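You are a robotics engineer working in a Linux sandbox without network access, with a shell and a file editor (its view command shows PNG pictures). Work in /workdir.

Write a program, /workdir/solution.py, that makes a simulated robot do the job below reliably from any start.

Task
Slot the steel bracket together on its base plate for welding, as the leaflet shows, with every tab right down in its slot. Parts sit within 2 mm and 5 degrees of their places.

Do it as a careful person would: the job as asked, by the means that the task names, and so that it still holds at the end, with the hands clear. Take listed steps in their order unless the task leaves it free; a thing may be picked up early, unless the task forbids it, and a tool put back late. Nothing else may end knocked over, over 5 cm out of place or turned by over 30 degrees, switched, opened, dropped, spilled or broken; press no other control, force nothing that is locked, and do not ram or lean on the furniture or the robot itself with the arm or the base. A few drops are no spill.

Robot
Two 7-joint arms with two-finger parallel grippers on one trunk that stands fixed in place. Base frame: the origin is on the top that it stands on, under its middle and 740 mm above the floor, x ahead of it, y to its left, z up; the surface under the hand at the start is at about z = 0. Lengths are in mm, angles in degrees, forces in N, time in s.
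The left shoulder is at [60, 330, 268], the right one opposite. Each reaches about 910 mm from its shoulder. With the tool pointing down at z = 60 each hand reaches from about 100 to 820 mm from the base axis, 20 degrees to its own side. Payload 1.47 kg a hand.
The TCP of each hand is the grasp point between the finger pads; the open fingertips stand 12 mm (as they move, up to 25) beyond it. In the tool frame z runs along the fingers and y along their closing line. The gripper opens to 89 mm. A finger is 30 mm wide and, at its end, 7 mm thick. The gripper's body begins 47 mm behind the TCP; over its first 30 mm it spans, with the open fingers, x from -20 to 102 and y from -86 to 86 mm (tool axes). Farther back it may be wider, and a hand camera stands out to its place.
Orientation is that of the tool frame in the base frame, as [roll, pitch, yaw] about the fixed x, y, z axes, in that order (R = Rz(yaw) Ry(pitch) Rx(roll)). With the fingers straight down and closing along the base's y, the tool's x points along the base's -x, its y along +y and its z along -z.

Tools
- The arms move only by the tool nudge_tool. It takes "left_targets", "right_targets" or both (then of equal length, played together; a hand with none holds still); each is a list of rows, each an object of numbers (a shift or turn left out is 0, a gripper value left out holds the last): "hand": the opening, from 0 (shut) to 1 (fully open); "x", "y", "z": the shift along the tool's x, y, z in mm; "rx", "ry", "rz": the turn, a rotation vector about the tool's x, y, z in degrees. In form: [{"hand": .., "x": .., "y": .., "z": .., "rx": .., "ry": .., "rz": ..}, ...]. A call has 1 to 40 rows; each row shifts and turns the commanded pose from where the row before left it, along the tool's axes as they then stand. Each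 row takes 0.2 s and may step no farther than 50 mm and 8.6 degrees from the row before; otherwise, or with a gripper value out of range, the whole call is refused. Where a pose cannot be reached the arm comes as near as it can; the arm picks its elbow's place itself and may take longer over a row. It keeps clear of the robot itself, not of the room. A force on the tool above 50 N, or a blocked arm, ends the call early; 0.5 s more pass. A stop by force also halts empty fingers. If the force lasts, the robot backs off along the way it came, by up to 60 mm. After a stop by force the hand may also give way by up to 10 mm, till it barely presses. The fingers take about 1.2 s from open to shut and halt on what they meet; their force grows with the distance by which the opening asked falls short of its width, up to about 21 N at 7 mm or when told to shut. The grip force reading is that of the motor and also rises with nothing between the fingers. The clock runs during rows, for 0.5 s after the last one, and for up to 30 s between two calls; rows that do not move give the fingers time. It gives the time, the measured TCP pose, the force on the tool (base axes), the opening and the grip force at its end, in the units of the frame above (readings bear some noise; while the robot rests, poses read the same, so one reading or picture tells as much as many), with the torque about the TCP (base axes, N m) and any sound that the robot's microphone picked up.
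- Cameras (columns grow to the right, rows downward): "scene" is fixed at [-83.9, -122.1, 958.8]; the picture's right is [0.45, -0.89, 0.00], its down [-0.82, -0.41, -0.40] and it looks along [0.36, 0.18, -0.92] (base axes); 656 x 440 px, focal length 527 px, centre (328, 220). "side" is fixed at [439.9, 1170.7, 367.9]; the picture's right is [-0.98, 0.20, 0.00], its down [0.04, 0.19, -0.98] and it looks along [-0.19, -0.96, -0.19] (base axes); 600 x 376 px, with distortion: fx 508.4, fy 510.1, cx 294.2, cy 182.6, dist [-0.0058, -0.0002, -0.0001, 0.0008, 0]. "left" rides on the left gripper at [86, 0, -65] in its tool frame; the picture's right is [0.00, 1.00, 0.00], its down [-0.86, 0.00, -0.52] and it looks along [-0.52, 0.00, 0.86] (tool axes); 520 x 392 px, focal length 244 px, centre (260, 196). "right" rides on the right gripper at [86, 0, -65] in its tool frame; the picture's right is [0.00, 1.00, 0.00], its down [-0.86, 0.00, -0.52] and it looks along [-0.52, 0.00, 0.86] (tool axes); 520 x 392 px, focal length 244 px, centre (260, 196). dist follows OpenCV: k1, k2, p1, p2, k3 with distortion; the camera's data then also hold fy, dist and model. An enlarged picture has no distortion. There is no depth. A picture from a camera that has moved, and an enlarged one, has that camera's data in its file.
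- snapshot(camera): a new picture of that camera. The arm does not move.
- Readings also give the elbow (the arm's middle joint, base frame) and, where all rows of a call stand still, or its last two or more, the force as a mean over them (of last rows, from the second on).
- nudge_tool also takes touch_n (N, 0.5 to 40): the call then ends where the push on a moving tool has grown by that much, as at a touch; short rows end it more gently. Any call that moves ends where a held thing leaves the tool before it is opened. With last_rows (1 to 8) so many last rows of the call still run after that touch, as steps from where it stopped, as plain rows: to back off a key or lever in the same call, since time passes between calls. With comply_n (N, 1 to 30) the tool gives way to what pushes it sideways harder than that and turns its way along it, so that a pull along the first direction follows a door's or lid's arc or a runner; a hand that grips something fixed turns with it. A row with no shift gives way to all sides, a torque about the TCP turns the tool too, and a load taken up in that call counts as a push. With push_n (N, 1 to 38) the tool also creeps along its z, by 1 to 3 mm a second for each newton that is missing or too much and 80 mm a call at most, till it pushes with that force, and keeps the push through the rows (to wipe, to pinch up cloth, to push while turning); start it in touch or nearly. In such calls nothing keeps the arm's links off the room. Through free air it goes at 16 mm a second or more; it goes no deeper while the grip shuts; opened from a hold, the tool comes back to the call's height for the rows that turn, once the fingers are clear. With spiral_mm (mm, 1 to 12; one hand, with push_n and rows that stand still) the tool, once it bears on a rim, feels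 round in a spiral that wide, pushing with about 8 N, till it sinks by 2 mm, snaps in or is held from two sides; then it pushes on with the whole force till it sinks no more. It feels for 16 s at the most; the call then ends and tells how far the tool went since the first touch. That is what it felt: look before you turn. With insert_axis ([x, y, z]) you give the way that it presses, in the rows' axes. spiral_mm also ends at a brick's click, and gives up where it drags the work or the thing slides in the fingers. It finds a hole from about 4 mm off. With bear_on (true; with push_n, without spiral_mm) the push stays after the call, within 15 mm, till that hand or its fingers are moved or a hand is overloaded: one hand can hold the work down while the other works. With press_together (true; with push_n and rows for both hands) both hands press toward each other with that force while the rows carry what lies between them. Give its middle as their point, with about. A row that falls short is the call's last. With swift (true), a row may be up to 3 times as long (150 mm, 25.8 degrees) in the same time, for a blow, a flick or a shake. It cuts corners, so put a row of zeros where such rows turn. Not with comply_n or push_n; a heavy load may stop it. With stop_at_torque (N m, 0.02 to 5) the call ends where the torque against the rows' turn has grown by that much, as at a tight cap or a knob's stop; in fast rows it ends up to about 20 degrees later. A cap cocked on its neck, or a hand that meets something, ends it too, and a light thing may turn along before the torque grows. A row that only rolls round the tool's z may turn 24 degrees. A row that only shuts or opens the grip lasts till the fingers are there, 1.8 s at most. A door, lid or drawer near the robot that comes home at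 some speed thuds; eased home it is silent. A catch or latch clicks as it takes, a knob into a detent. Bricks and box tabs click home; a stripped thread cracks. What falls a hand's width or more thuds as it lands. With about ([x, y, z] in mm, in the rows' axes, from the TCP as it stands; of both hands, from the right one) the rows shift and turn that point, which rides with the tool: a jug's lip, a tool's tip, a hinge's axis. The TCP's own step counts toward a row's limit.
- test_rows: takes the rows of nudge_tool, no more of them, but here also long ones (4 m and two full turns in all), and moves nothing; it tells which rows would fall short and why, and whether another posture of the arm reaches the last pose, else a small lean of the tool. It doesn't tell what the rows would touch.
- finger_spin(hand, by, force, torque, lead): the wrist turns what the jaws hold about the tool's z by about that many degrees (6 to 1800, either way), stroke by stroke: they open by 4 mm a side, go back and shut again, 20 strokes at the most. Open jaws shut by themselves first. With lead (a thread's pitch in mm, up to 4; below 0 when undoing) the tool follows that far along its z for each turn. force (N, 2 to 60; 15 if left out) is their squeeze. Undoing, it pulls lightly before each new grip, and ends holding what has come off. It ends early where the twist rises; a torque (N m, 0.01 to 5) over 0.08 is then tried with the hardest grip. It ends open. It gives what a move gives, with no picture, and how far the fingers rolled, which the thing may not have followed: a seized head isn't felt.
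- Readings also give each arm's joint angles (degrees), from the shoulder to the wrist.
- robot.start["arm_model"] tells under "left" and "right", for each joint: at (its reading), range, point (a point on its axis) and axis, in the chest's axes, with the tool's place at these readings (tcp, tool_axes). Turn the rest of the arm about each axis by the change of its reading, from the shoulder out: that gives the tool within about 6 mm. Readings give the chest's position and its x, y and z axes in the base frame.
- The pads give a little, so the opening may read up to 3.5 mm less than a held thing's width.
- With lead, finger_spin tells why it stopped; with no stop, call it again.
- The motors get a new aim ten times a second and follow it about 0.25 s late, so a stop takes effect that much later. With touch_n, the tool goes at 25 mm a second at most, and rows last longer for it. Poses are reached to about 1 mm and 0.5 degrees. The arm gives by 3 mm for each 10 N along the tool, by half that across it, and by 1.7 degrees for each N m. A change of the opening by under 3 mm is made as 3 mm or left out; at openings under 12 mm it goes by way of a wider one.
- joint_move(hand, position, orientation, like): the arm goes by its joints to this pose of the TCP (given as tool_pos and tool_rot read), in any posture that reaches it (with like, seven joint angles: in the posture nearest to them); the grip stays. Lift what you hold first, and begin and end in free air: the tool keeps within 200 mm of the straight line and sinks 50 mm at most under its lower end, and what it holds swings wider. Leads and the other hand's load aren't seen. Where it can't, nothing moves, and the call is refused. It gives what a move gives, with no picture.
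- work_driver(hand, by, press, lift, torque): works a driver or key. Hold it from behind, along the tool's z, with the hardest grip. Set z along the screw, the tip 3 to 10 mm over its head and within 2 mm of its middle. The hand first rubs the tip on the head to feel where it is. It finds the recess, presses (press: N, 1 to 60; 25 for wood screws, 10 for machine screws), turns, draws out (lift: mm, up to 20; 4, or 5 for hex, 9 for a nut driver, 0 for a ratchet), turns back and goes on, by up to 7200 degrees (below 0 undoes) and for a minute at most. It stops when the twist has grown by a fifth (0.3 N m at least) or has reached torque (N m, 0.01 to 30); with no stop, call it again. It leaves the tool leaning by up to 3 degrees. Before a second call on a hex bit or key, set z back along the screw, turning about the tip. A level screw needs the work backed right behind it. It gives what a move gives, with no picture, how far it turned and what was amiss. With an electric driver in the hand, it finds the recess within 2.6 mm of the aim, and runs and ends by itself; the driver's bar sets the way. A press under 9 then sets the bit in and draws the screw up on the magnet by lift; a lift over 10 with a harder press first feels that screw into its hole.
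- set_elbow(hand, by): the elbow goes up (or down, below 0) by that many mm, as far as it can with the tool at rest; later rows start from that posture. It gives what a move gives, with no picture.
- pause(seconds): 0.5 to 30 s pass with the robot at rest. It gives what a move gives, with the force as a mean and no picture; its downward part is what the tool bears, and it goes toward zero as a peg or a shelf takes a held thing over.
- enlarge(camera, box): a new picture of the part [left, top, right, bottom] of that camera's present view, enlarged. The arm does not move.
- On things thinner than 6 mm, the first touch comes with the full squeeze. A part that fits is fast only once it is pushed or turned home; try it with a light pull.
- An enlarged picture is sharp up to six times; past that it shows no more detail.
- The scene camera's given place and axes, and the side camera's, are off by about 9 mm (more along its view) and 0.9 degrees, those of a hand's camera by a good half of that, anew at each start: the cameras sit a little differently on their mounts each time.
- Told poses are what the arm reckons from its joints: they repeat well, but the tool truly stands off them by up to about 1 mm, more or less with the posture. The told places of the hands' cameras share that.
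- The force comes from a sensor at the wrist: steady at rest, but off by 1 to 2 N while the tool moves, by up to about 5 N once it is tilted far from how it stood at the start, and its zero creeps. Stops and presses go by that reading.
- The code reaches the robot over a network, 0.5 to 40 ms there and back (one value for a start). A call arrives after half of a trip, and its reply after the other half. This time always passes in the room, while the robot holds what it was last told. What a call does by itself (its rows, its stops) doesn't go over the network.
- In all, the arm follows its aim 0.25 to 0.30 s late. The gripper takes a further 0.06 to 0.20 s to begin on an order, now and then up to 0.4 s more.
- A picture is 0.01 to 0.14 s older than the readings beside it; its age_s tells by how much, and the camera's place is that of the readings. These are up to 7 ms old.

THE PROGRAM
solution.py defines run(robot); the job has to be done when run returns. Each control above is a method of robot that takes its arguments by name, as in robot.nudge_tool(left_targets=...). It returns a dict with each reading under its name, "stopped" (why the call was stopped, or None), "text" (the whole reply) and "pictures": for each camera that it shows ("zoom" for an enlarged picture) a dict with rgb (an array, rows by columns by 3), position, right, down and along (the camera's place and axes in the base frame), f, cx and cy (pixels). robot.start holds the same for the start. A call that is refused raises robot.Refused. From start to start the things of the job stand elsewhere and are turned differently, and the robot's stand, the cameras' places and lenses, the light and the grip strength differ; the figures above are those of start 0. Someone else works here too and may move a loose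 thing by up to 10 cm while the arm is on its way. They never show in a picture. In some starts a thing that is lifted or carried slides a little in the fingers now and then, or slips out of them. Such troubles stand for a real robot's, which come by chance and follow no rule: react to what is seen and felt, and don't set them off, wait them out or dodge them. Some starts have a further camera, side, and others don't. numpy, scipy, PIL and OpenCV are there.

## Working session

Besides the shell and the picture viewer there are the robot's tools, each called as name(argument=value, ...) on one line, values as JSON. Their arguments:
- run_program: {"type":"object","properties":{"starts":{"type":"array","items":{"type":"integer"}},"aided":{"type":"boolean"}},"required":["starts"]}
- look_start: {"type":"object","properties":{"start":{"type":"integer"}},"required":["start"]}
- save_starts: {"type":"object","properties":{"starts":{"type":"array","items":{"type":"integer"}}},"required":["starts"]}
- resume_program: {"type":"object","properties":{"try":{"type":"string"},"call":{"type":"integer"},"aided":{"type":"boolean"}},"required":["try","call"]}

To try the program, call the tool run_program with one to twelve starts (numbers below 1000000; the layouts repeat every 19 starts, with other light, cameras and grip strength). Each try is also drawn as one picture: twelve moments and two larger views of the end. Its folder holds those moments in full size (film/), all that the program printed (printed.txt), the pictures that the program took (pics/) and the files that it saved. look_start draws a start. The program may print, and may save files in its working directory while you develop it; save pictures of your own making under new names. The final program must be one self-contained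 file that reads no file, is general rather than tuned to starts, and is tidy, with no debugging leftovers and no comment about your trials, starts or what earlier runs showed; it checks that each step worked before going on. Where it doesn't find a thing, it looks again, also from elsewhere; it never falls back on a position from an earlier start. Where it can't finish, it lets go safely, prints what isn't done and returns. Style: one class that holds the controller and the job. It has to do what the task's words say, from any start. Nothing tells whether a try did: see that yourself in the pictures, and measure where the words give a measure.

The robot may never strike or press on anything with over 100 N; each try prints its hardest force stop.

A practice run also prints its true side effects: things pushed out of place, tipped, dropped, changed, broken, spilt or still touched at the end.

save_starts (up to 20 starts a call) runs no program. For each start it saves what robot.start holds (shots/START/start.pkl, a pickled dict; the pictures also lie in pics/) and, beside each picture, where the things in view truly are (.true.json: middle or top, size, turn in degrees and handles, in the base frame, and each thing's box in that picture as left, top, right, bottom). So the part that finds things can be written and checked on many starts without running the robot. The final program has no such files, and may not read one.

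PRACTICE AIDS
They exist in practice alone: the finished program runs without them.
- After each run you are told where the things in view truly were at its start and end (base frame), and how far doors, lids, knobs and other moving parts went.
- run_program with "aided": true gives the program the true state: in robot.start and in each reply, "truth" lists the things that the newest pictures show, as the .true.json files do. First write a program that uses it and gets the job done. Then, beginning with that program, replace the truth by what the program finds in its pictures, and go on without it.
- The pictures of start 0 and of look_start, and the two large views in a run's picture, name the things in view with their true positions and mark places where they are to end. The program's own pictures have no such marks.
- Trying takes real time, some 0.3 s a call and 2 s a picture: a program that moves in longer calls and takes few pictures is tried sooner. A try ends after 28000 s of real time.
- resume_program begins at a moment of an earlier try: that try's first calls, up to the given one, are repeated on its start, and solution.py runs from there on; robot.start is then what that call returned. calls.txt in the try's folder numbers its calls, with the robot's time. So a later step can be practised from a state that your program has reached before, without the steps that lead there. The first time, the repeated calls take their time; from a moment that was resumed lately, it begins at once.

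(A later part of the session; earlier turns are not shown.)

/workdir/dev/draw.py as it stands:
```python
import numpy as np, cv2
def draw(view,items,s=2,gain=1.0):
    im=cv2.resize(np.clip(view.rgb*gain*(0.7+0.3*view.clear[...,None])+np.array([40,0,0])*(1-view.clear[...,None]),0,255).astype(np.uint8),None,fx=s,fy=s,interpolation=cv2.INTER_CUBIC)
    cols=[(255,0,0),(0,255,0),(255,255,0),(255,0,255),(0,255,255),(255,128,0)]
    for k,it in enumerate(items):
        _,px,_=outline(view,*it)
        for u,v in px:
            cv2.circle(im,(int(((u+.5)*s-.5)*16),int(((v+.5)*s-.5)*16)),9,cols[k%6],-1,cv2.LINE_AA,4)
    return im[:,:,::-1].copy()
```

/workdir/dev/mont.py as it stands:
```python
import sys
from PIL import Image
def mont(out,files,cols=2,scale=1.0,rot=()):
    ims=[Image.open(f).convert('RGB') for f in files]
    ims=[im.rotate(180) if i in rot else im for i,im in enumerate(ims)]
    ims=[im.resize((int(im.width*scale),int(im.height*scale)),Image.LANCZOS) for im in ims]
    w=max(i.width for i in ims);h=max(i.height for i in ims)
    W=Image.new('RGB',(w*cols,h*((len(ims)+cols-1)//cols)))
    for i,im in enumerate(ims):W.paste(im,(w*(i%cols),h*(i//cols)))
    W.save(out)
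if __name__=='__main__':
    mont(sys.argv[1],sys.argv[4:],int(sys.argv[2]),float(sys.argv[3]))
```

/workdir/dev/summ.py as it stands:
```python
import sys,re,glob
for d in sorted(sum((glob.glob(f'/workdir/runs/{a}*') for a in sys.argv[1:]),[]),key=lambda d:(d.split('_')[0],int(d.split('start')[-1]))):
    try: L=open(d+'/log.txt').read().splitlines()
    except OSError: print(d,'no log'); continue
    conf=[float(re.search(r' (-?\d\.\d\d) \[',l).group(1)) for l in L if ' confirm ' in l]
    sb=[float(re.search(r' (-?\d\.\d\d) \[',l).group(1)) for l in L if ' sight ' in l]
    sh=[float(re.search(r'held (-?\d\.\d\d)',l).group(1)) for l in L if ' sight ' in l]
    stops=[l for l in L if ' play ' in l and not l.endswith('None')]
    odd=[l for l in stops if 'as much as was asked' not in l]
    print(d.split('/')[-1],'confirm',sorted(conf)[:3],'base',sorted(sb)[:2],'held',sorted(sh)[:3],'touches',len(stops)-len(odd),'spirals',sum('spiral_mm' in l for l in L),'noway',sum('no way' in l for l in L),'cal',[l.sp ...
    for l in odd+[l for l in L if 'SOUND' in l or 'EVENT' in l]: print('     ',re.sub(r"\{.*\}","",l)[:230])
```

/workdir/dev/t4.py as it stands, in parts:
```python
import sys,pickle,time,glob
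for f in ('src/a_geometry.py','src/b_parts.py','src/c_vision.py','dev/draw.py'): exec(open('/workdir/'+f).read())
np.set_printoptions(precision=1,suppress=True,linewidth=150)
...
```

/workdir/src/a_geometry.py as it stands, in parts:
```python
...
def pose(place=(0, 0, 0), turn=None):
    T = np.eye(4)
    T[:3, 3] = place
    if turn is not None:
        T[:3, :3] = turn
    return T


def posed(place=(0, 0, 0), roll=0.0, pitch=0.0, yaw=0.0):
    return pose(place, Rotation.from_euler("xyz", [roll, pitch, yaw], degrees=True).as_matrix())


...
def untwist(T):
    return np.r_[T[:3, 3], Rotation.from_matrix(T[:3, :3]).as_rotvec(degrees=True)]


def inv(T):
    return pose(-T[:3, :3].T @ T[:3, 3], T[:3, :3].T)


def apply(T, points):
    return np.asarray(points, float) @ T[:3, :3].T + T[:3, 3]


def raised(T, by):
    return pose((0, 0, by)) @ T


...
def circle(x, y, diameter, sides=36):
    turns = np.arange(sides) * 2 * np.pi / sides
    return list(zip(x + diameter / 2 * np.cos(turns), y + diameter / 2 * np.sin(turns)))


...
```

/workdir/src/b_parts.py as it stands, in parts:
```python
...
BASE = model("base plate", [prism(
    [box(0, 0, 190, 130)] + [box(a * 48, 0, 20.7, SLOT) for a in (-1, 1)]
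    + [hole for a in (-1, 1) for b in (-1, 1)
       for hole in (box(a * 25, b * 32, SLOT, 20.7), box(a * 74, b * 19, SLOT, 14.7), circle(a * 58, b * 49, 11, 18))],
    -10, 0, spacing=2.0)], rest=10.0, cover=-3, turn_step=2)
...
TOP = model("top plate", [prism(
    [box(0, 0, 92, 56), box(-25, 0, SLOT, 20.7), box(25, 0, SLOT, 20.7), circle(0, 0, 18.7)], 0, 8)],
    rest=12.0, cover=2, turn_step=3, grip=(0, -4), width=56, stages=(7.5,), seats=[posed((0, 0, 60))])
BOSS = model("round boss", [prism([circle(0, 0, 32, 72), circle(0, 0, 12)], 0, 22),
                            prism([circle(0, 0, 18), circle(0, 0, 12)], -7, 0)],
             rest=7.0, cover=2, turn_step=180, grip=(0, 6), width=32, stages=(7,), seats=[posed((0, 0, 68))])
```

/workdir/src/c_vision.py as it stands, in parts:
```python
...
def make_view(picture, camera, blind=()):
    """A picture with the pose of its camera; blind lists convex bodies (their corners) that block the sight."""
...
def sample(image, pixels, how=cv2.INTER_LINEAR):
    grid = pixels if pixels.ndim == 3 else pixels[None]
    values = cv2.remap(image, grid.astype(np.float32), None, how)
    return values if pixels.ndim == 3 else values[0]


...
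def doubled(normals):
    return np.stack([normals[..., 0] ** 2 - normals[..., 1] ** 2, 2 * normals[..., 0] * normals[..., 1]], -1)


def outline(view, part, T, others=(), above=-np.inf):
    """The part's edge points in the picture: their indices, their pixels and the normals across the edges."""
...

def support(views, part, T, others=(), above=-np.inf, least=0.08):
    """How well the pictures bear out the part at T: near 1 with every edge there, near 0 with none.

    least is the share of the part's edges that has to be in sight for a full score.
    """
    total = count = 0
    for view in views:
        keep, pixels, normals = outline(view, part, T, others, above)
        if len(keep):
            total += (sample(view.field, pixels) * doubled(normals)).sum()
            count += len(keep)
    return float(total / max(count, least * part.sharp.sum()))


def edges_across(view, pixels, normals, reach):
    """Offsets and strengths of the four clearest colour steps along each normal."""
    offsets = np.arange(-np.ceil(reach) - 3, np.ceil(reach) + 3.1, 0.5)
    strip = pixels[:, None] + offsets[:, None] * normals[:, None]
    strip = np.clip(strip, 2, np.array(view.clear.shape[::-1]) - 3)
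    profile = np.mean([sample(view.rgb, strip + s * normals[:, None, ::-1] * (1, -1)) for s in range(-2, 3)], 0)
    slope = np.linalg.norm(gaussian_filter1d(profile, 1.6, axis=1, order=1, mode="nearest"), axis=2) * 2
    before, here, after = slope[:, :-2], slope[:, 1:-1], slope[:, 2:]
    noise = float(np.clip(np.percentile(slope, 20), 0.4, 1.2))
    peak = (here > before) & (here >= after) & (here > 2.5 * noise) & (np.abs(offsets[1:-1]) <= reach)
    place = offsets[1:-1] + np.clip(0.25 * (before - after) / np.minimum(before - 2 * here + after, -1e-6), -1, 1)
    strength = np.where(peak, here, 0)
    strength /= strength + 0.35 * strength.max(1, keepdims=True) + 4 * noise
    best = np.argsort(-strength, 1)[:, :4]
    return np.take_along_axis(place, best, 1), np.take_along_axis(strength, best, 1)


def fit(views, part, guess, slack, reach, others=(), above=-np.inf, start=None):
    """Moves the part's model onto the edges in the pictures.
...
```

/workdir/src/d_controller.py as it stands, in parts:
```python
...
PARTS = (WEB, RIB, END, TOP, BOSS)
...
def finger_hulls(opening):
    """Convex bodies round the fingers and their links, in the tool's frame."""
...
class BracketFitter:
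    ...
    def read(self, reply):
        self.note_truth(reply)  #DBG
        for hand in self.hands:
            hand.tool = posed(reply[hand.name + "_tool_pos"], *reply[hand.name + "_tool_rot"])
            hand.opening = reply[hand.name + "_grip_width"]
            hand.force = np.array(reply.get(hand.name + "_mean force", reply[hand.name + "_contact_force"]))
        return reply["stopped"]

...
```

run_program(starts=[4,5,6,7,8,9,10,11], aided=true)

```text
start 4: the program ran to its end; ended at 431 s after 259 calls; force stops 0; side effects: none; picture: runs/012_start4/film.png
truly, at the start (base frame, mm): slotted base plate middle [280.0, -40.0, 5.0], turned -166.0 degrees; long web middle [210.0, 165.0, 40.0], turned 0.0 degrees; cross rib middle [210.0, 215.0, 44.0], turned 0.0 degrees; end plate middle [210.0, 265.0, 29.0], turned 0.0 degrees; cross rib middle [210.0, -165.0, 44.0], turned 0.0 degrees; end plate middle [210.0, -215.0, 29.0], turned 0.0 degrees; top plate middle [250.0, -300.0, 16.0], turned 0.0 degrees; round boss middle [111.0, -124.0, 15.0], turned 147.0 degrees; leaflet middle [512.0, 17.0, 133.0], turned -88.0 degrees; arc screen middle [730.0, 0.0, 194.0], turned 0.0 degrees; parts bin middle [550.0, -470.0, 35.0], turned -87.0 degrees
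truly, at the end (base frame, mm): slotted base plate middle [280.0, -40.0, 5.0], turned -166.0 degrees; long web middle [280.0, -39.0, 35.0], turned 14.0 degrees; cross rib middle [304.0, -33.0, 39.0], turned 105.0 degrees; end plate middle [352.0, -22.0, 24.0], turned 104.0 degrees; cross rib middle [256.0, -45.0, 39.0], turned -76.0 degrees; end plate middle [208.0, -58.0, 24.0], turned -76.0 degrees; top plate middle [279.0, -39.0, 74.0], turned 14.0 degrees; round boss middle [279.0, -38.0, 86.0], turned -137.0 degrees; parts bin middle [550.0, 470.0, 35.0], turned -93.0 degrees; parts bin middle [550.0, -470.0, 35.0], turned -87.0 degrees

start 5: the program ran to its end; ended at 426 s after 282 calls; force stops 0; side effects: none; picture: runs/012_start5/film.png
truly, at the start (base frame, mm): slotted base plate middle [353.0, 116.0, 5.0], turned -101.0 degrees; long web middle [310.0, 265.0, 40.0], turned 0.0 degrees; cross rib middle [310.0, 315.0, 44.0], turned 0.0 degrees; end plate middle [310.0, 365.0, 29.0], turned 0.0 degrees; cross rib middle [310.0, -65.0, 44.0], turned 0.0 degrees; end plate middle [310.0, -115.0, 29.0], turned 0.0 degrees; top plate middle [350.0, -204.0, 16.0], turned 0.0 degrees; round boss middle [99.0, -185.0, 15.0], turned 159.0 degrees; leaflet middle [581.0, 95.0, 133.0], turned -93.0 degrees
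truly, at the end (base frame, mm): slotted base plate middle [353.0, 116.0, 5.0], turned -101.0 degrees; long web middle [353.0, 116.0, 35.0], turned 79.0 degrees; cross rib middle [358.0, 141.0, 39.0], turned -11.0 degrees; end plate middle [368.0, 188.0, 24.0], turned -11.0 degrees; cross rib middle [348.0, 92.0, 39.0], turned -11.0 degrees; end plate middle [339.0, 44.0, 24.0], turned -11.0 degrees; top plate middle [353.0, 117.0, 74.0], turned -101.0 degrees; round boss middle [353.0, 117.0, 86.0], turned -103.0 degrees

start 6: the program ran to its end; ended at 456 s after 249 calls; force stops 0; side effects: sb top is still touched; picture: runs/012_start6/film.png
truly, at the start (base frame, mm): slotted base plate middle [238.0, 86.0, 5.0], turned -25.0 degrees; long web middle [310.0, 265.0, 40.0], turned 0.0 degrees; cross rib middle [310.0, 315.0, 44.0], turned 0.0 degrees; end plate middle [310.0, 365.0, 29.0], turned 0.0 degrees; cross rib middle [310.0, -65.0, 44.0], turned 0.0 degrees; end plate middle [310.0, -115.0, 29.0], turned 0.0 degrees; top plate middle [350.0, -200.0, 16.0], turned 0.0 degrees; round boss middle [366.0, -322.0, 15.0], turned -57.0 degrees; leaflet middle [556.0, 71.0, 133.0], turned -81.0 degrees; parts bin middle [650.0, -370.0, 35.0], turned -87.0 degrees
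truly, at the end (base frame, mm): slotted base plate middle [238.0, 86.0, 5.0], turned -25.0 degrees; long web middle [238.0, 86.0, 35.0], turned -25.0 degrees; cross rib middle [215.0, 97.0, 39.0], turned 65.0 degrees; end plate middle [171.0, 117.0, 24.0], turned 64.0 degrees; cross rib middle [260.0, 75.0, 39.0], turned -115.0 degrees; end plate middle [304.0, 54.0, 24.0], turned -115.0 degrees; top plate middle [301.0, -454.0, 280.0], turned 0.0 degrees; round boss middle [366.0, -322.0, 15.0], turned -57.0 degrees
Not finished: the top plate does not go in

start 7: the program ran to its end; ended at 472 s after 273 calls; force stops 0; side effects: none; picture: runs/012_start7/film.png
truly, at the start (base frame, mm): slotted base plate middle [250.0, 108.0, 5.0], turned 123.0 degrees; long web middle [260.0, 265.0, 40.0], turned 0.0 degrees; cross rib middle [260.0, 315.0, 44.0], turned 0.0 degrees; end plate middle [260.0, 365.0, 29.0], turned 0.0 degrees; cross rib middle [260.0, -65.0, 44.0], turned 0.0 degrees; end plate middle [260.0, -115.0, 29.0], turned 0.0 degrees; top plate middle [304.0, -204.0, 16.0], turned 1.0 degrees; round boss middle [248.0, -322.0, 15.0], turned 13.0 degrees; leaflet middle [502.0, 153.0, 133.0], turned -86.0 degrees; parts bin middle [600.0, -370.0, 35.0], turned -87.0 degrees; arc screen middle [780.0, 100.0, 194.0], turned 0.0 degrees
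truly, at the end (base frame, mm): slotted base plate middle [249.0, 111.0, 5.0], turned 122.0 degrees; long web middle [249.0, 111.0, 35.0], turned 123.0 degrees; cross rib middle [235.0, 132.0, 39.0], turned 33.0 degrees; end plate middle [209.0, 173.0, 24.0], turned 32.0 degrees; cross rib middle [262.0, 90.0, 39.0], turned 32.0 degrees; end plate middle [289.0, 48.0, 24.0], turned 32.0 degrees; top plate middle [249.0, 111.0, 74.0], turned -58.0 degrees; round boss middle [249.0, 111.0, 86.0], turned 16.0 degrees; leaflet middle [502.0, 153.0, 133.0], turned -86.0 degrees; parts bin middle [600.0, -370.0, 35.0], turned -87.0 degrees; parts bin middle [600.0, 570.0, 35.0], turned -93.0 degrees

start 8: the program ran to its end; ended at 522 s after 387 calls; force stops 0; side effects: none; picture: runs/012_start8/film.png
truly, at the start (base frame, mm): slotted base plate middle [213.0, 45.0, 5.0], turned -16.0 degrees; long web middle [260.0, 215.0, 40.0], turned 0.0 degrees; cross rib middle [260.0, 265.0, 44.0], turned 0.0 degrees; end plate middle [260.0, 315.0, 29.0], turned 0.0 degrees; cross rib middle [260.0, -115.0, 44.0], turned 0.0 degrees; end plate middle [260.0, -165.0, 29.0], turned 0.0 degrees; top plate middle [298.0, -245.0, 16.0], turned 0.0 degrees; round boss middle [151.0, -227.0, 15.0], turned 101.0 degrees; leaflet middle [555.0, -40.0, 133.0], turned -89.0 degrees; arc screen middle [780.0, 50.0, 194.0], turned 0.0 degrees; parts bin middle [600.0, -420.0, 35.0], turned -87.0 degrees
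truly, at the end (base frame, mm): slotted base plate middle [213.0, 45.0, 5.0], turned -16.0 degrees; long web middle [213.0, 45.0, 35.0], turned -16.0 degrees; cross rib middle [189.0, 52.0, 39.0], turned 73.0 degrees; end plate middle [143.0, 65.0, 24.0], turned 73.0 degrees; cross rib middle [237.0, 38.0, 39.0], turned -106.0 degrees; end plate middle [284.0, 24.0, 24.0], turned -107.0 degrees; top plate middle [213.0, 46.0, 74.0], turned -17.0 degrees; round boss middle [213.0, 46.0, 86.0], turned 144.0 degrees; parts bin middle [600.0, -420.0, 35.0], turned -87.0 degrees; parts bin middle [600.0, 520.0, 35.0], turned -93.0 degrees

start 9: the program ran to its end; ended at 422 s after 250 calls; force stops 0; side effects: none; picture: runs/012_start9/film.png
truly, at the start (base frame, mm): slotted base plate middle [245.0, 128.0, 5.0], turned -173.0 degrees; long web middle [310.0, 265.0, 40.0], turned 0.0 degrees; cross rib middle [310.0, 315.0, 44.0], turned 0.0 degrees; end plate middle [310.0, 365.0, 29.0], turned 0.0 degrees; cross rib middle [310.0, -65.0, 44.0], turned 0.0 degrees; end plate middle [310.0, -115.0, 29.0], turned 0.0 degrees; top plate middle [355.0, -202.0, 16.0], turned -4.0 degrees; round boss middle [427.0, 64.0, 15.0], turned 30.0 degrees; leaflet middle [601.0, 102.0, 133.0], turned -94.0 degrees; parts bin middle [650.0, 570.0, 35.0], turned -93.0 degrees; arc screen middle [830.0, 100.0, 194.0], turned 0.0 degrees
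truly, at the end (base frame, mm): slotted base plate middle [245.0, 128.0, 5.0], turned -173.0 degrees; long web middle [245.0, 128.0, 35.0], turned 7.0 degrees; cross rib middle [270.0, 131.0, 39.0], turned 97.0 degrees; end plate middle [319.0, 136.0, 24.0], turned 96.0 degrees; cross rib middle [220.0, 125.0, 39.0], turned -83.0 degrees; end plate middle [172.0, 119.0, 24.0], turned -83.0 degrees; top plate middle [245.0, 127.0, 74.0], turned 7.0 degrees; round boss middle [245.0, 127.0, 86.0], turned 36.0 degrees

start 10: the program ran to its end; ended at 428 s after 285 calls; force stops 0; side effects: none; picture: runs/012_start10/film.png
truly, at the start (base frame, mm): slotted base plate middle [238.0, 83.0, 5.0], turned -83.0 degrees; long web middle [310.0, 265.0, 40.0], turned 0.0 degrees; cross rib middle [310.0, 315.0, 44.0], turned 0.0 degrees; end plate middle [310.0, 365.0, 29.0], turned 0.0 degrees; cross rib middle [310.0, -65.0, 44.0], turned 0.0 degrees; end plate middle [310.0, -115.0, 29.0], turned 0.0 degrees; top plate middle [350.0, -200.0, 16.0], turned 0.0 degrees; round boss middle [167.0, -204.0, 15.0], turned -112.0 degrees; leaflet middle [567.0, 132.0, 133.0], turned -98.0 degrees; parts bin middle [650.0, -370.0, 35.0], turned -87.0 degrees; arc screen middle [830.0, 100.0, 194.0], turned 0.0 degrees
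truly, at the end (base frame, mm): slotted base plate middle [238.0, 83.0, 5.0], turned -83.0 degrees; long web middle [238.0, 83.0, 35.0], turned 97.0 degrees; cross rib middle [235.0, 108.0, 39.0], turned 6.0 degrees; end plate middle [230.0, 156.0, 24.0], turned 6.0 degrees; cross rib middle [241.0, 58.0, 39.0], turned 7.0 degrees; end plate middle [247.0, 9.0, 24.0], turned 6.0 degrees; top plate middle [237.0, 83.0, 74.0], turned -83.0 degrees; round boss middle [237.0, 83.0, 86.0], turned -68.0 degrees

start 11: the program ran to its end; ended at 448 s after 285 calls; force stops 0; side effects: none; picture: runs/012_start11/film.png
truly, at the start (base frame, mm): slotted base plate middle [291.0, 98.0, 5.0], turned -59.0 degrees; long web middle [310.0, 265.0, 40.0], turned 0.0 degrees; cross rib middle [310.0, 315.0, 44.0], turned 0.0 degrees; end plate middle [310.0, 365.0, 29.0], turned 0.0 degrees; cross rib middle [310.0, -65.0, 44.0], turned 0.0 degrees; end plate middle [310.0, -115.0, 29.0], turned 0.0 degrees; top plate middle [345.0, -205.0, 16.0], turned 7.0 degrees; round boss middle [238.0, -144.0, 15.0], turned 150.0 degrees; leaflet middle [613.0, 80.0, 133.0], turned -88.0 degrees; arc screen middle [830.0, 100.0, 194.0], turned 0.0 degrees; parts bin middle [650.0, -370.0, 35.0], turned -87.0 degrees; parts bin middle [650.0, 570.0, 35.0], turned -93.0 degrees
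truly, at the end (base frame, mm): slotted base plate middle [291.0, 98.0, 5.0], turned -59.0 degrees; long web middle [291.0, 98.0, 35.0], turned 121.0 degrees; cross rib middle [278.0, 119.0, 39.0], turned 31.0 degrees; end plate middle [253.0, 161.0, 24.0], turned 31.0 degrees; cross rib middle [304.0, 76.0, 39.0], turned 31.0 degrees; end plate middle [329.0, 35.0, 24.0], turned 31.0 degrees; top plate middle [290.0, 98.0, 74.0], turned -59.0 degrees; round boss middle [291.0, 99.0, 86.0], turned 177.0 degrees
```

```bash
cd /workdir; python3 dev/summ.py 012; echo; awk '$1>=335' runs/012_start6/log.txt | grep -v "ease\|{'touch_n': 5}.*None" | sed -E "s/'insert_axis': \[[^]]*\]//" | cut -c1-250 | head -50
```

```text
012_start4 confirm [0.24, 0.73, 0.77] base [0.74, 0.78] held [0.58, 0.65, 0.65] touches 3 spirals 0 noway 0 cal ['0.85', '1.66']
012_start5 confirm [0.68, 0.7, 0.71] base [0.72, 0.76] held [0.63, 0.69, 0.77] touches 3 spirals 2 noway 0 cal ['1.40', '2.19']
      312    play left 5  [ 389.1  184.3   47.5 -179.7    2.8  168.8] [-1.36  0.09  5.41] 5.90 stopped in row 5 (left hand): it sank and bears again, or is held from two sides; the commanded pose is now the measured one
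      412    play right 5  [346.7 120.3 108.2 179.9  16.5 153.1] [-0.35 -0.95  5.58] 30.80 stopped in row 5 (right hand): it sank and bears again, or is held from two sides; the commanded pose is now the measured one
012_start6 confirm [0.72, 0.74, 0.78] base [0.79, 0.8] held [0.34, 0.4, 0.4] touches 5 spirals 4 noway 0 cal ['1.03', '2.04']
      426    play right 5  [239.   85.5  93.6 179.9   1.6 154.9] [-1.57  0.3   4.96] 55.90 stopped in row 5 (right hand): it sank and bears again, or is held from two sides; the commanded pose is now the measured one
012_start7 confirm [0.23, 0.29, 0.33] base [0.78, 0.81] held [0.69, 0.71, 0.77] touches 3 spirals 2 noway 0 cal ['0.75', '0.91']
012_start8 confirm [0.73, 0.77, 0.77] base [0.72, 0.78] held [0.57, 0.62, 0.64] touches 2 spirals 1 noway 0 cal ['0.62', '0.95']
      331    play left 14  [282.7 315.4  98.9 179.8   0.1 179.4] [-0.5 -0.2 -0.5] 0.00 stopped in row 7 (left hand): the held thing left the tool; the commanded pose is now the measured one
      418    play right 16  [ 298.3 -245.    86.  -180.     0.2 -180. ] [-0.4  0.4 -0.4] 27.10 stopped in row 8 (right hand): the held thing left the tool; the commanded pose is now the measured one
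012_start9 confirm [0.75, 0.76, 0.76] base [0.76, 0.81] held [0.63, 0.64, 0.66] touches 1 spirals 1 noway 0 cal ['2.03', '1.50']
      409    play left 5  [ 244.2  127.4  109.2 -179.9   -0.5 -143.1] [-0.5   1.47  5.38] 31.80 stopped in row 5 (left hand): it sank and bears again, or is held from two sides; the commanded pose is now the measured one
012_start10 confirm [0.62, 0.7, 0.72] base [0.59, 0.61] held [0.57, 0.58, 0.66] touches 2 spirals 1 noway 0 cal ['1.15', '0.79']
      268    play right 5  [ 269.3   11.4   48.1  179.     2.3 -173.9] [-2.72 -1.64  5.32] 6.00 stopped in row 5 (right hand): it sank and bears again, or is held from two sides; the commanded pose is now the measured one
012_start11 confirm [-0.01, 0.71, 0.73] base [0.73, 0.76] held [0.6, 0.62, 0.66] touches 3 spirals 0 noway 0 cal ['0.88', '1.24']

335    play right 8 {} [ 349.9 -200.2  126.5  179.6   -0.4  179.9] [-0.09 -0.16 -0.44] 15.90 None
337    play right 4 {} [ 350.1 -200.1  126.8  179.7    0.   179.9] [-0.26 -0.13 -0.28] 68.30 None
337 confirm 47 top plate 0.88 [ 350.34 -199.93   11.92    0.02    0.09 -179.99] (0, array([ 0.34,  0.07, -0.08]), 0.0, 0)
338    play right 3 {} [ 350.2 -199.7  126.7 -180.    -0.1 -179.9] [-0.3  -0.14 -0.3 ] 68.30 None
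343    play right 23 {'touch_n': 6} [ 350.7 -199.4   29.2  179.9   -0.1 -179.9] [-0.19 -0.05 -0.31] 68.30 None
343 confirm 48 top plate 0.80 [ 350.34 -200.01   11.77   -0.09    0.15  179.99] (0, array([ 0.33, -0.02, -0.23]), -0.0, 0)
345    play right 4 {} [ 350.4 -199.7   29.1  179.9   -0.1 -179.9] [-0.48 -0.32  0.41] 55.90 None
349    play right 16 {} [ 349.5 -199.8  121.8  179.9   -0.1 -179.9] [-0.24 -0.26 -3.11] 55.90 None
352    play right 13 {} [238.4  87.2 120.6 179.8   0.3 154.5] [-0.33 -0.25 -3.2 ] 55.90 None
352 sight 49 top plate 0.92 [237.96  86.21   9.96  -0.14  -0.03 154.68] held 0.34 [ 0.01 -0.53  1.27  0.04  0.21  0.01] (7, array([ 0.65, -0.27,  7.77]), 0.4, 0) (0, array([-0.04,  0.22, -0.04]), -0.3, 0)
354 sight 50 top plate 0.90 [237.93  86.26  10.07  -0.16   0.   154.63] held 0.40 [ 1.64 -1.52  2.87  0.01 -0.72 -0.01] (9, array([-0.22,  1.63,  9.57]), 0.4, 1) (0, array([-0.06,  0.27,  0.07]), -0.4, 0)
360    play right 9 {'touch_n': 5} [238.5  84.7  94.  179.5   0.5 154.7] [ 1.1  3.3 -3.6] 55.90 stopped in row 4 (right hand): the force on the tool changed by as much as was asked; the commanded pose now lies on the row's line, as far along as the t
362    play right 5 {'push_n': 7, } [238.6  84.7  93.8 179.8   0.5 154.7] [1.18 3.58 3.44] 55.90 None
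379    play right 5 {'push_n': 10, , 'spiral_mm': 2} [238.4  84.5  93.9 179.5   0.6 154.4] [0.27 2.62 4.93] 55.90 None
380    play right 3 {'touch_n': 5} [238.6  84.5  94.  179.4   0.6 154.8] [2.44 6.18 0.73] 55.90 stopped in row 3 (right hand): the force on the tool changed by as much as was asked; the commanded pose now lies on the row's line, as far along as the t
380 sight 51 top plate 0.89 [238.09  86.21   9.79  -0.17   0.07 154.65] held 0.41 [ 2.13 -1.39  3.53  0.03 -1.42  0.01] (10, array([-0.54,  1.7 , 10.42]), -0.3, 1) (0, array([ 0.1 ,  0.22, -0.21]), -0.3, 0)
386    play right 10 {'touch_n': 5} [238.9  84.9  93.9 179.8   0.6 155.2] [-0.4  1.2 -3. ] 55.90 stopped in row 4 (right hand): the force on the tool changed by as much as was asked; the commanded pose now lies on the row's line, as far along as the 
387    play right 5 {'push_n': 7, } [238.8  85.6  93.9 179.9   0.6 155.3] [-1.25 -0.85  3.63] 55.90 None
404    play right 5 {'push_n': 10, , 'spiral_mm': 2} [239.3  86.2  93.4 180.    0.7 155.3] [-1.32  0.58  4.99] 55.90 None
405 sight 52 top plate 0.90 [238.07  86.27   9.94  -0.1    0.08 154.63] held 0.43 [ 2.05 -0.72  3.28 -0.   -1.77 -0.1 ] (10, array([-0.71,  0.94, 10.16]), -0.4, 1) (0, array([ 0.08,  0.28, -0.06]), -0.4, 0)
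411    play right 9 {'touch_n': 5} [238.9  84.8  93.9 179.9   1.7 154.2] [ 0.3  1.6 -3. ] 55.90 stopped in row 3 (right hand): the force on the tool changed by as much as was asked; the commanded pose now lies on the row's line, as far along as the t
412    play right 5 {'push_n': 7, } [238.5  85.8  93.5 179.9   1.6 154.1] [-0.85 -0.9   3.66] 55.90 None
426    play right 5 {'push_n': 10, , 'spiral_mm': 3} [239.   85.5  93.6 179.9   1.6 154.9] [-1.57  0.3   4.96] 55.90 stopped in row 5 (right hand): it sank and bears again, or is held from two sides; the commanded pose is now the measured one
427 sight 53 top plate 0.93 [237.96  86.37   9.95   0.04   0.05 154.58] held 0.40 [ 0.39 -0.32  1.5   0.03 -0.63  0.03] (8, array([0.27, 0.65, 8.09]), -0.2, 0) (0, array([-0.04,  0.36, -0.05]), -0.4, 0)
432    play right 9 {'touch_n': 5} [ 238.2   86.2   94.1 -179.9    0.7  155. ] [-0.3 -0.4 -2.3] 55.90 stopped in row 4 (right hand): the force on the tool changed by as much as was asked; the commanded pose now lies on the row's line, as far along as
434    play right 5 {'push_n': 7, } [238.5  86.7  93.9 179.9   0.8 154.8] [-1.19 -1.92  3.42] 55.90 None
451    play right 5 {'push_n': 10, , 'spiral_mm': 4} [ 239.5   85.9   93.5 -179.9    1.   155.6] [-0.35 -1.02  4.84] 55.90 None
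456    play right 23 {} [ 301.6 -453.8  299.5 -179.5   -0.1  179.6] [-0.26 -0.55 -3.17] 55.90 None
```

```bash
cd /workdir; cat > dev/slides.py <<'E'
import sys,re,glob,numpy as np
for d in sorted(sum((glob.glob(f'/workdir/runs/{a}*') for a in sys.argv[1:]),[])):
    for l in open(d+'/log.txt'):
        m=re.search(r'sight (\d+) (\w+ \w+) .*held (\S+) \[([^]]*)\] \((\d+), array\(\[([^]]*)\]\), (\S+), (\d+)',l)
        if m:
            sh=np.array(m.group(4).split(),float); e=np.array(m.group(6).split(','),float)
            if np.abs(e).max()>1.9 or np.abs(sh).max()>2.5: print(d[-11:],l.split()[0],m.group(1),m.group(2),m.group(3),sh,e,m.group(8))
E
python3 dev/slides.py 011 012; (awk '$1>=325 && $1<=365' runs/012_start8/log.txt;  awk '$1>=412 && $1<=450' runs/012_start8/log.txt; awk '$1>=404 && $1<=436' runs/011_start2/log.txt)| grep -v "ease\|{'touch_n': 5}.*None" | sed -E "s/'insert_axis': \[[^]]*\]//" | grep -v "play.*88\.[0-9]0 None\|play right [0-9]* {} .* 1[0-9]\.[0-9]0 None"| cut -c1-170; grep -n "33[01]\.\|41[78]\." runs/012_start8/calls.txt | cut -c1-300
```

```text
/012_start4 128 21 cross rib 0.70 [-0.47 -0.48 -0.84  0.4  -0.5   0.08] [ 1.91  0.83 -0.4 ] 1
/012_start4 150 24 cross rib 0.74 [-0.4  -0.45 -0.95  0.38 -0.19  0.03] [ 1.99  0.68 -0.87] 0
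/012_start4 413 57 round boss 0.80 [-1.32 -0.44 -1.22  0.08  0.85 -0.  ] [ 2.97  0.46 -1.22] 0
/012_start4 415 58 round boss 0.85 [-1.34 -0.44 -1.23  0.08  0.86 -0.  ] [ 2.48  0.18 -1.23] 1
/012_start5 255 38 end plate 0.82 [ 0.93  0.43 -0.07  0.25 -1.2   0.01] [-2.07 -0.16 -0.37] 1
/012_start6 352 49 top plate 0.34 [ 0.01 -0.53  1.27  0.04  0.21  0.01] [ 0.65 -0.27  7.77] 0
/012_start6 354 50 top plate 0.40 [ 1.64 -1.52  2.87  0.01 -0.72 -0.01] [-0.22  1.63  9.57] 1
/012_start6 380 51 top plate 0.41 [ 2.13 -1.39  3.53  0.03 -1.42  0.01] [-0.54  1.7  10.42] 1
/012_start6 405 52 top plate 0.43 [ 2.05 -0.72  3.28 -0.   -1.77 -0.1 ] [-0.71  0.94 10.16] 1
/012_start6 427 53 top plate 0.40 [ 0.39 -0.32  1.5   0.03 -0.63  0.03] [0.27 0.65 8.09] 0
328    play left 19 {'touch_n': 6} [283.6 315.4  53.  179.8   0.3 179.9] [ 0.17 -0.12 -0.2 ] 24.00 None
328 confirm 42 end plate 0.92 [260.2  315.4   15.1   -0.14   0.03 179.77] (0, array([ 0.19,  0.36, -0.15]), -0.2, 0)
330    play left 4 {} [283.7 315.3  52.9 179.7  -0.2 179.9] [-0.13 -0.41 -0.28] 6.00 None
331    play left 14 {} [282.7 315.4  98.9 179.8   0.1 179.4] [-0.5 -0.2 -0.5] 0.00 stopped in row 7 (left hand): the held thing left the tool; the commanded pose is now t
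335    play left 13 {} [ 215.3   79.7  232.5 -180.   -24.9 -179.9] [-0.23 -0.35 -0.15] 0.00 None
337    play left 9 {} [ 215.2  240.2  232.9 -180.   -24.9 -179.9] [-0.21  0.45 -0.3 ] 0.00 None
340    play left 11 {} [300.8 450.2 299.9 179.8  -0.3 180. ] [ 0.01  0.31 -0.25] 0.00 None
346 spot end plate 0.66(1) 0.40(72) 0.34(68) 0.35(67) 0.35(66) 0.35(67)
353    play left 11 {} [ 282.1  237.7  203.6 -179.9  -24.7  179.9] [-0.12 -0.41 -0.5 ] 0.00 None
353 confirm 47 end plate 0.87 [263.08 315.02  15.11  -0.2    0.22  -0.07] (0, array([ 0.14,  0.07, -0.14]), -0.1, 0)
353 grip left [286.08 315.    52.47 180.     0.   179.93] 0.33
355    play left 8 {} [ 286.4  314.5  129.7 -179.7    0.   179.7] [ 0.01 -0.28 -0.35] 0.00 None
357    play left 4 {} [ 286.4  314.5  129.7 -179.7   -0.1  179.7] [-0.22 -0.29 -0.17] 24.00 None
357 confirm 48 end plate 0.92 [263.24 315.13  14.98  -0.01   0.07 179.53] (0, array([ 0.23,  0.13, -0.27]), -0.5, 0)
358    play left 3 {} [286.4 315.6 129.8 179.8  -0.  179.7] [-0.24 -0.34 -0.29] 24.00 None
363    play left 19 {'touch_n': 6} [ 286.6  314.8   52.7 -179.8   -0.1  179.3] [-0.12 -0.11 -0.24] 24.00 None
363 confirm 49 end plate 0.92 [263.23 315.45  15.04  -0.47  -0.01 179.47] (0, array([ 0.23,  0.34, -0.21]), -0.5, 0)
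365    play left 4 {} [ 286.6  314.7   52.6 -179.8   -0.1  179.3] [-0.13 -0.18 -0.2 ] 6.00 None
414    play right 22 {'touch_n': 6} [ 298.7 -245.    29.3 -179.8    0.3  179.6] [-0.38  0.32 -0.34] 68.40 None
414 confirm 55 top plate 0.80 [ 298.44 -244.78   11.65    0.09    0.13  179.64] (0, array([ 0.43,  0.23, -0.35]), -0.4, 0)
416    play right 4 {} [ 298.7 -244.9   29.3 -179.9    0.3  179.6] [-0.51  0.17 -0.05] 55.90 None
418    play right 16 {} [ 298.3 -245.    86.  -180.     0.2 -180. ] [-0.4  0.4 -0.4] 27.10 stopped in row 8 (right hand): the held thing left the tool; the commanded pose
421    play right 9 {} [ 355.  -160.1  233.2  179.8  -24.9 -179.8] [-1.15 -0.44  0.3 ] 0.00 None
423    play right 9 {} [ 354.7 -320.3  232.5 -179.8  -24.9  179.9] [-1.46 -1.03  0.01] 0.00 None
426    play right 9 {} [ 299.7 -450.   301.  -179.9   -0.3  179.9] [-0.51 -0.07 -0.29] 0.00 None
429    play left 13 {} [355.  159.8 232.3 179.7 -24.9 180. ] [ 0.06 -0.46 -0.18] 16.10 None
431    play left 9 {} [ 355.1  320.1  232.6 -179.8  -24.9 -179.9] [-0.15  0.17 -0.08] 16.10 None
431 spot top plate 0.81(0) 0.48(108) 0.48(484) 0.45(535) 0.43(488) 0.43(538)
435    play left 9 {} [300.1 450.5 299.1 180.    0.  180. ] [-0.31  0.16 -0.16] 16.10 None
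438    play right 12 {} [ 313.  -207.7  202.8  179.8  -25.   180. ] [-1.17 -0.2  -0.1 ] 0.00 None
438 confirm 60 top plate 0.87 [ 294.12 -244.52   11.77    0.74    0.03  174.28] (1, array([-0.88, -0.47, -0.23]), 0.3, 0)
438 grip right [ 294.12 -244.52   29.61  180.      0.    174.28] 0.27
441    play right 8 {} [ 293.7 -244.6  127.2 -179.9    0.2  174.3] [-0.14  0.18 -0.36] 0.00 None
443    play right 4 {} [ 293.8 -244.6  127.2 -179.9    0.2  174.3] [-0.28  0.18  0.01] 68.80 None
443 confirm 61 top plate 0.85 [ 294.36 -244.43   11.79   -0.12   -0.03  174.34] (0, array([-0.64, -0.44, -0.21]), 0.3, 0)
444    play right 3 {} [ 294.9 -244.6  126.3 -179.9    0.2  174.3] [-0.25  0.38 -0.19] 68.80 None
449    play right 22 {'touch_n': 6} [ 294.2 -244.3   29.4  179.9   -0.2  174.4] [-0.2   0.36 -0.16] 68.80 None
449 confirm 62 top plate 0.81 [ 294.36 -244.43   11.83   -0.14    0.19  174.35] (0, array([-0.65, -0.44, -0.17]), 0.4, 0)
405    play left 22 {'touch_n': 6} [ 120.9   74.2   37.4 -179.8   -0.1  -74.8] [-0.02 -0.39  0.5 ] 44.90 None
405 confirm 55 round boss 0.94 [121.02  74.2    6.36  -0.09   0.22 -74.74] (1, array([ 0.04,  0.18, -1.14]), 14.3, 0)
407    play left 4 {} [ 120.9   74.2   37.5 -179.8   -0.1  -74.8] [ 0.06 -0.34  0.6 ] 30.80 None
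410    play left 15 {} [121.3  73.  135.3 180.    0.2 -74.2] [-0.08  0.08  0.4 ] 0.00 stopped in row 15 (left hand): the held thing left the tool; the commanded pose is n
415    play left 21 {} [214.7  80.1 233.1 180.  -25.1 179.9] [-0.06 -0.05  0.16] 0.00 None
418    play left 9 {} [ 215.3  239.8  233.6  179.9  -24.9 -179.9] [-0.13  0.56  0.11] 0.00 None
421    play left 11 {} [300.1 450.  299.2 180.   -0.1 179.9] [0.35 0.47 0.2 ] 0.00 None
424    play right 16 {} [ 215.1  -80.6  232.8 -180.   -24.8 -179.9] [ 0.03 -0.55  0.41] 66.70 None
427    play right 9 {} [ 214.8 -239.   232.9 -180.   -25.2 -180. ] [-0.17 -1.32  0.47] 66.70 None
427 spot round boss 0.91(1) 0.24(228) 0.24(11) 0.15(402) 0.16(397)
430    play right 11 {} [ 299.6 -450.2  299.9  180.    -0.2  179.9] [ 0.19 -1.14  0.36] 66.70 None
434    play left 16 {} [ 229.5   55.   203.3  179.8  -24.8 -179.9] [-0.2  -0.24  0.35] 0.00 None
434 confirm 60 round boss 0.87 [113.31  64.23   6.12  -0.22   0.03   0.39] (1, array([ 0.31,  0.26, -1.38]), 75.4, 0)
434 grip left [113.31  64.23  37.55 180.     0.   -74.61] 0.99
187:187 331.4 s nudge_tool
188:188 331.5 s test_rows
240:240 418.3 s nudge_tool
241:241 418.3 s test_rows
```

```bash
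cd /workdir; python3 dev/mont.py pics/a.png 3 0.62 runs/012_start6/v/050.jpg runs/012_start4/v/058.jpg runs/012_start4/v/056.jpg runs/012_start5/v/056.jpg runs/012_start5/v/058.jpg runs/012_start10/v/037.jpg; grep "sight 5[78]\|calibrate" runs/012_start4/log.txt | cut -c1-260;  grep "sight 3[678]" runs/012_start10/log.txt | cut -c1-260
```

```text
19 calibrate left [  2.74   3.07  -1.13   0.59  -0.11  -0.07 279.24 -39.74  14.32] res 0.85
39 calibrate right [  5.66  -0.32   8.39  -0.25   0.42  -0.07 281.41 -38.49  14.04] res 1.66
413 sight 57 round boss 0.86 [281.24 -38.3    9.84   0.19   0.12  14.09] held 0.80 [-1.32 -0.44 -1.22  0.08  0.85 -0.  ] (3, array([ 2.97,  0.46, -1.22]), -72.9, 0) (2, array([ 1.23,  1.72, -0.16]), 0.1, 0)
415 sight 58 round boss 0.86 [281.09 -38.34   9.82   0.23   0.1   14.05] held 0.85 [-1.34 -0.44 -1.23  0.08  0.86 -0.  ] (2, array([ 2.48,  0.18, -1.23]), -73.0, 1) (2, array([ 1.08,  1.68, -0.18]), 0.0, 0)
253 sight 37 end plate 0.61 [237.97  82.69  10.01  -0.06   0.    96.57] held 0.66 [ 1.04  0.3   0.62  0.19 -0.8   0.08] (1, array([-0.72, -0.04,  0.82]), 0.5, 0) (0, array([-0.03, -0.31,  0.01]), -0.4, 0)
258 sight 38 end plate 0.68 [238.    82.7   10.03  -0.14  -0.02  96.55] held 0.79 [ 1.13  0.26  0.79  0.14 -0.78  0.05] (1, array([-1.12, -0.75,  1.28]), 0.3, 1) (0, array([ 0.01, -0.3 ,  0.03]), -0.4, 0)
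```

View /workdir/pics/a.png

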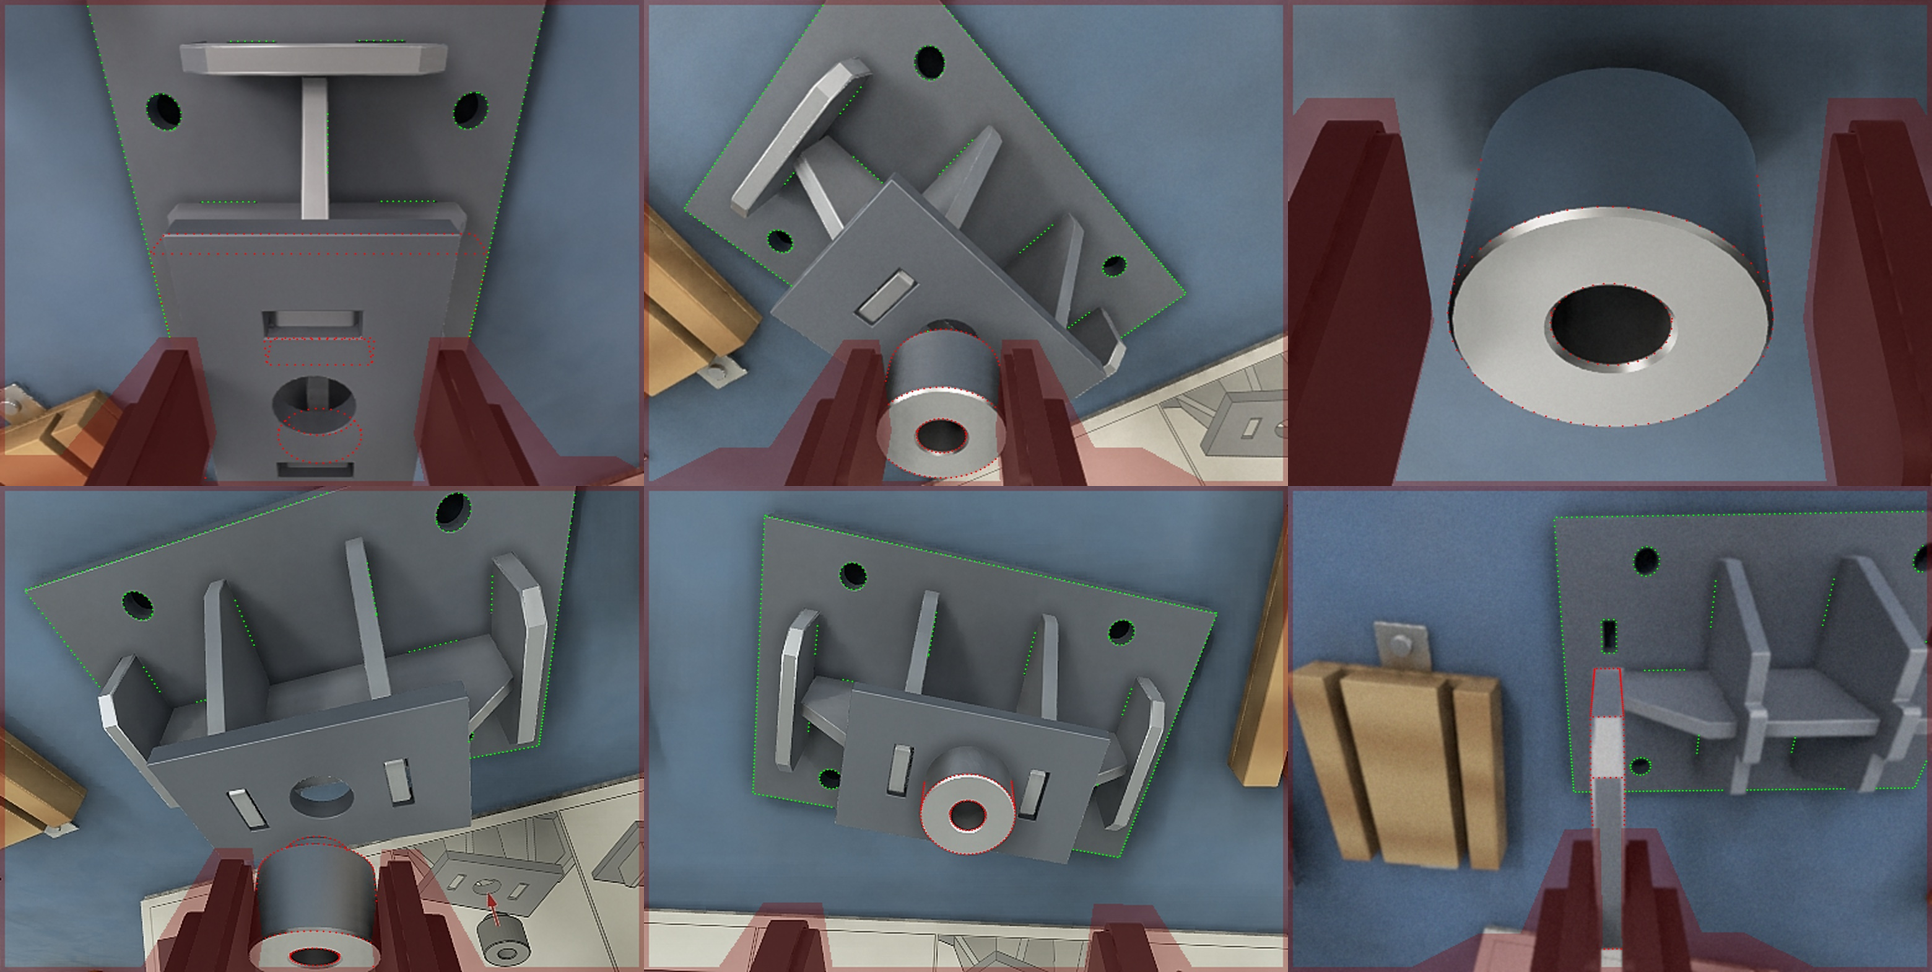

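```bash
cd /workdir; python3 - <<'E'
b=open('src/b_parts.py').read()
b=b.replace("circle(0, 0, 12)], 0, 22)","circle(0, 0, 12.6)], 0, 21.3)")
b=b.replace("grip=(0, -4)","grip=(0, -8)").replace("grip=(0, 6)","grip=(0, 3)")
open('src/b_parts.py','w').write(b)
c=open('src/c_vision.py').read()
old=c[c.index("def support("):c.index("def edges_across")]
new='''def support(views, part, T, others=(), above=-np.inf, least=0.08):
    """How well the pictures bear out the part at T: near 1 with every edge there, near 0 with none.

    Edges of the rarer direction count for half, however few they are. least is the share of the part's edges
    that has to be in sight for a full score.
    """
    total = count = 0
    for view in views:
        keep, pixels, normals = outline(view, part, T, others, above)
        if len(keep):
            found = (sample(view.field, pixels) * doubled(normals)).sum(1)
            weights = (normals @ np.linalg.eigh(normals.T @ normals)[1]) ** 2
            total += len(keep) * np.mean(found @ weights / (weights.sum(0) + 0.5))
            count += len(keep)
    return float(total / max(count, least * part.sharp.sum()))


'''
open('src/c_vision.py','w').write(c.replace(old,new))
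E
cat > dev/off.py <<'E'
import sys,pickle,time,glob,re
for f in ('src/a_geometry.py','src/b_parts.py','src/c_vision.py','src/d_controller.py','dev/draw.py'): exec(open('/workdir/'+f).read())
np.set_printoptions(precision=1,suppress=True,linewidth=170)
BY={p.name:p for p in (BASE,)+PARTS}
def load(d,n):
    s=SimpleNamespace(**pickle.load(open(f'{d}/v/{int(n):03d}.pkl','rb')))
    s.view=make_view(s.picture,s.tool@s.mount,[apply(s.tool,h) for h in finger_hulls(s.opening)])
    if s.base is not None: s.work=[(BASE,s.base)]+[(BY[p],s.base@T) for p,T in s.fitted]
    return s
def logged(pattern,word):
    for d in sorted(glob.glob('/workdir/runs/'+pattern)):
        for l in open(d+'/log.txt'):
            m=re.search(word+r' (\d+) (\w+ \w+)',l)
            if m: yield d,int(m.group(1)),BY[m.group(2)],l
E
cat > dev/t7.py <<'E'
exec(open('/workdir/dev/off.py').read())
res={}
for k,(d,n,part,l) in enumerate(logged('01[12]_*','sight')):
    if k%3 or (d.endswith('t6') and part is TOP): continue
    s=load(d,n); held=s.tool@s.hold
    good=fit([s.view],part,held,(3,1.5,1,.2,.7,.2),3,s.work)
    sg=support([s.view],part,good,s.work)
    row=[sg]
    for dz in(3,6,10):
        T=fit([s.view],part,raised(good,dz),(3,1.5,1,.2,.7,.2),3,s.work)
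        row+=[support([s.view],part,T,s.work)/sg,T[2,3]-good[2,3]]
    c=pose((part.grip[0],0,part.grip[1]+10))
    for dp in(5,-5):
        T=fit([s.view],part,good@c@posed(pitch=dp)@inv(c),(3,1.5,1,.2,.7,.2),3,s.work)
        row+=[support([s.view],part,T,s.work)/sg,untwist(inv(good)@T)[4]]
    res.setdefault(part.name,[]).append(row)
np.set_printoptions(precision=2)
for k,v in res.items():
    v=np.array(v); print(k,len(v)); print('  min',v.min(0)); print('  med',np.median(v,0)); print('  max',v.max(0))
E
time python3 dev/t7.py
```

```text
long web 11
  min [ 0.65  0.66  0.36  0.55  4.11  0.35  7.16  0.57  4.4   0.48 -5.13]
  med [ 0.79  0.7   2.63  0.64  5.25  0.5   9.59  0.64  4.81  0.59 -4.53]
  max [ 0.95  1.    3.96  0.79  6.42  0.72 10.37  0.7   5.74  0.77 -4.23]
cross rib 36
  min [ 0.5   0.55  0.91  0.42  4.08  0.4   7.09  0.51  3.93  0.45 -5.71]
  med [ 0.7   0.73  2.19  0.6   4.95  0.52  8.73  0.59  4.76  0.66 -5.  ]
  max [ 0.79  0.99  3.65  1.    6.76  0.92 10.32  1.    5.39  0.92 -4.16]
end plate 12
  min [ 0.54  0.82  0.73  0.21  3.11  0.06  8.31  0.59  4.15  0.59 -5.54]
  med [ 0.64  0.96  2.1   0.52  4.59  0.36  9.11  0.7   5.07  0.68 -4.9 ]
  max [ 0.74  1.06  3.43  0.94  5.84  0.53 11.25  0.81  5.47  0.83 -4.44]
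top plate 11
  min [ 0.52  0.9   0.09  0.38  5.38  0.32  8.25  0.83  1.3   0.75 -4.68]
  med [ 0.58  0.99  0.26  0.53  7.33  0.5   8.88  0.93  1.64  0.9  -3.35]
  max [ 0.66  1.02  1.52  0.67  8.12  0.65 10.06  1.01  2.3   1.01 -1.14]
real	0m8.006s
user	0m7.912s
sys	0m0.152s
```

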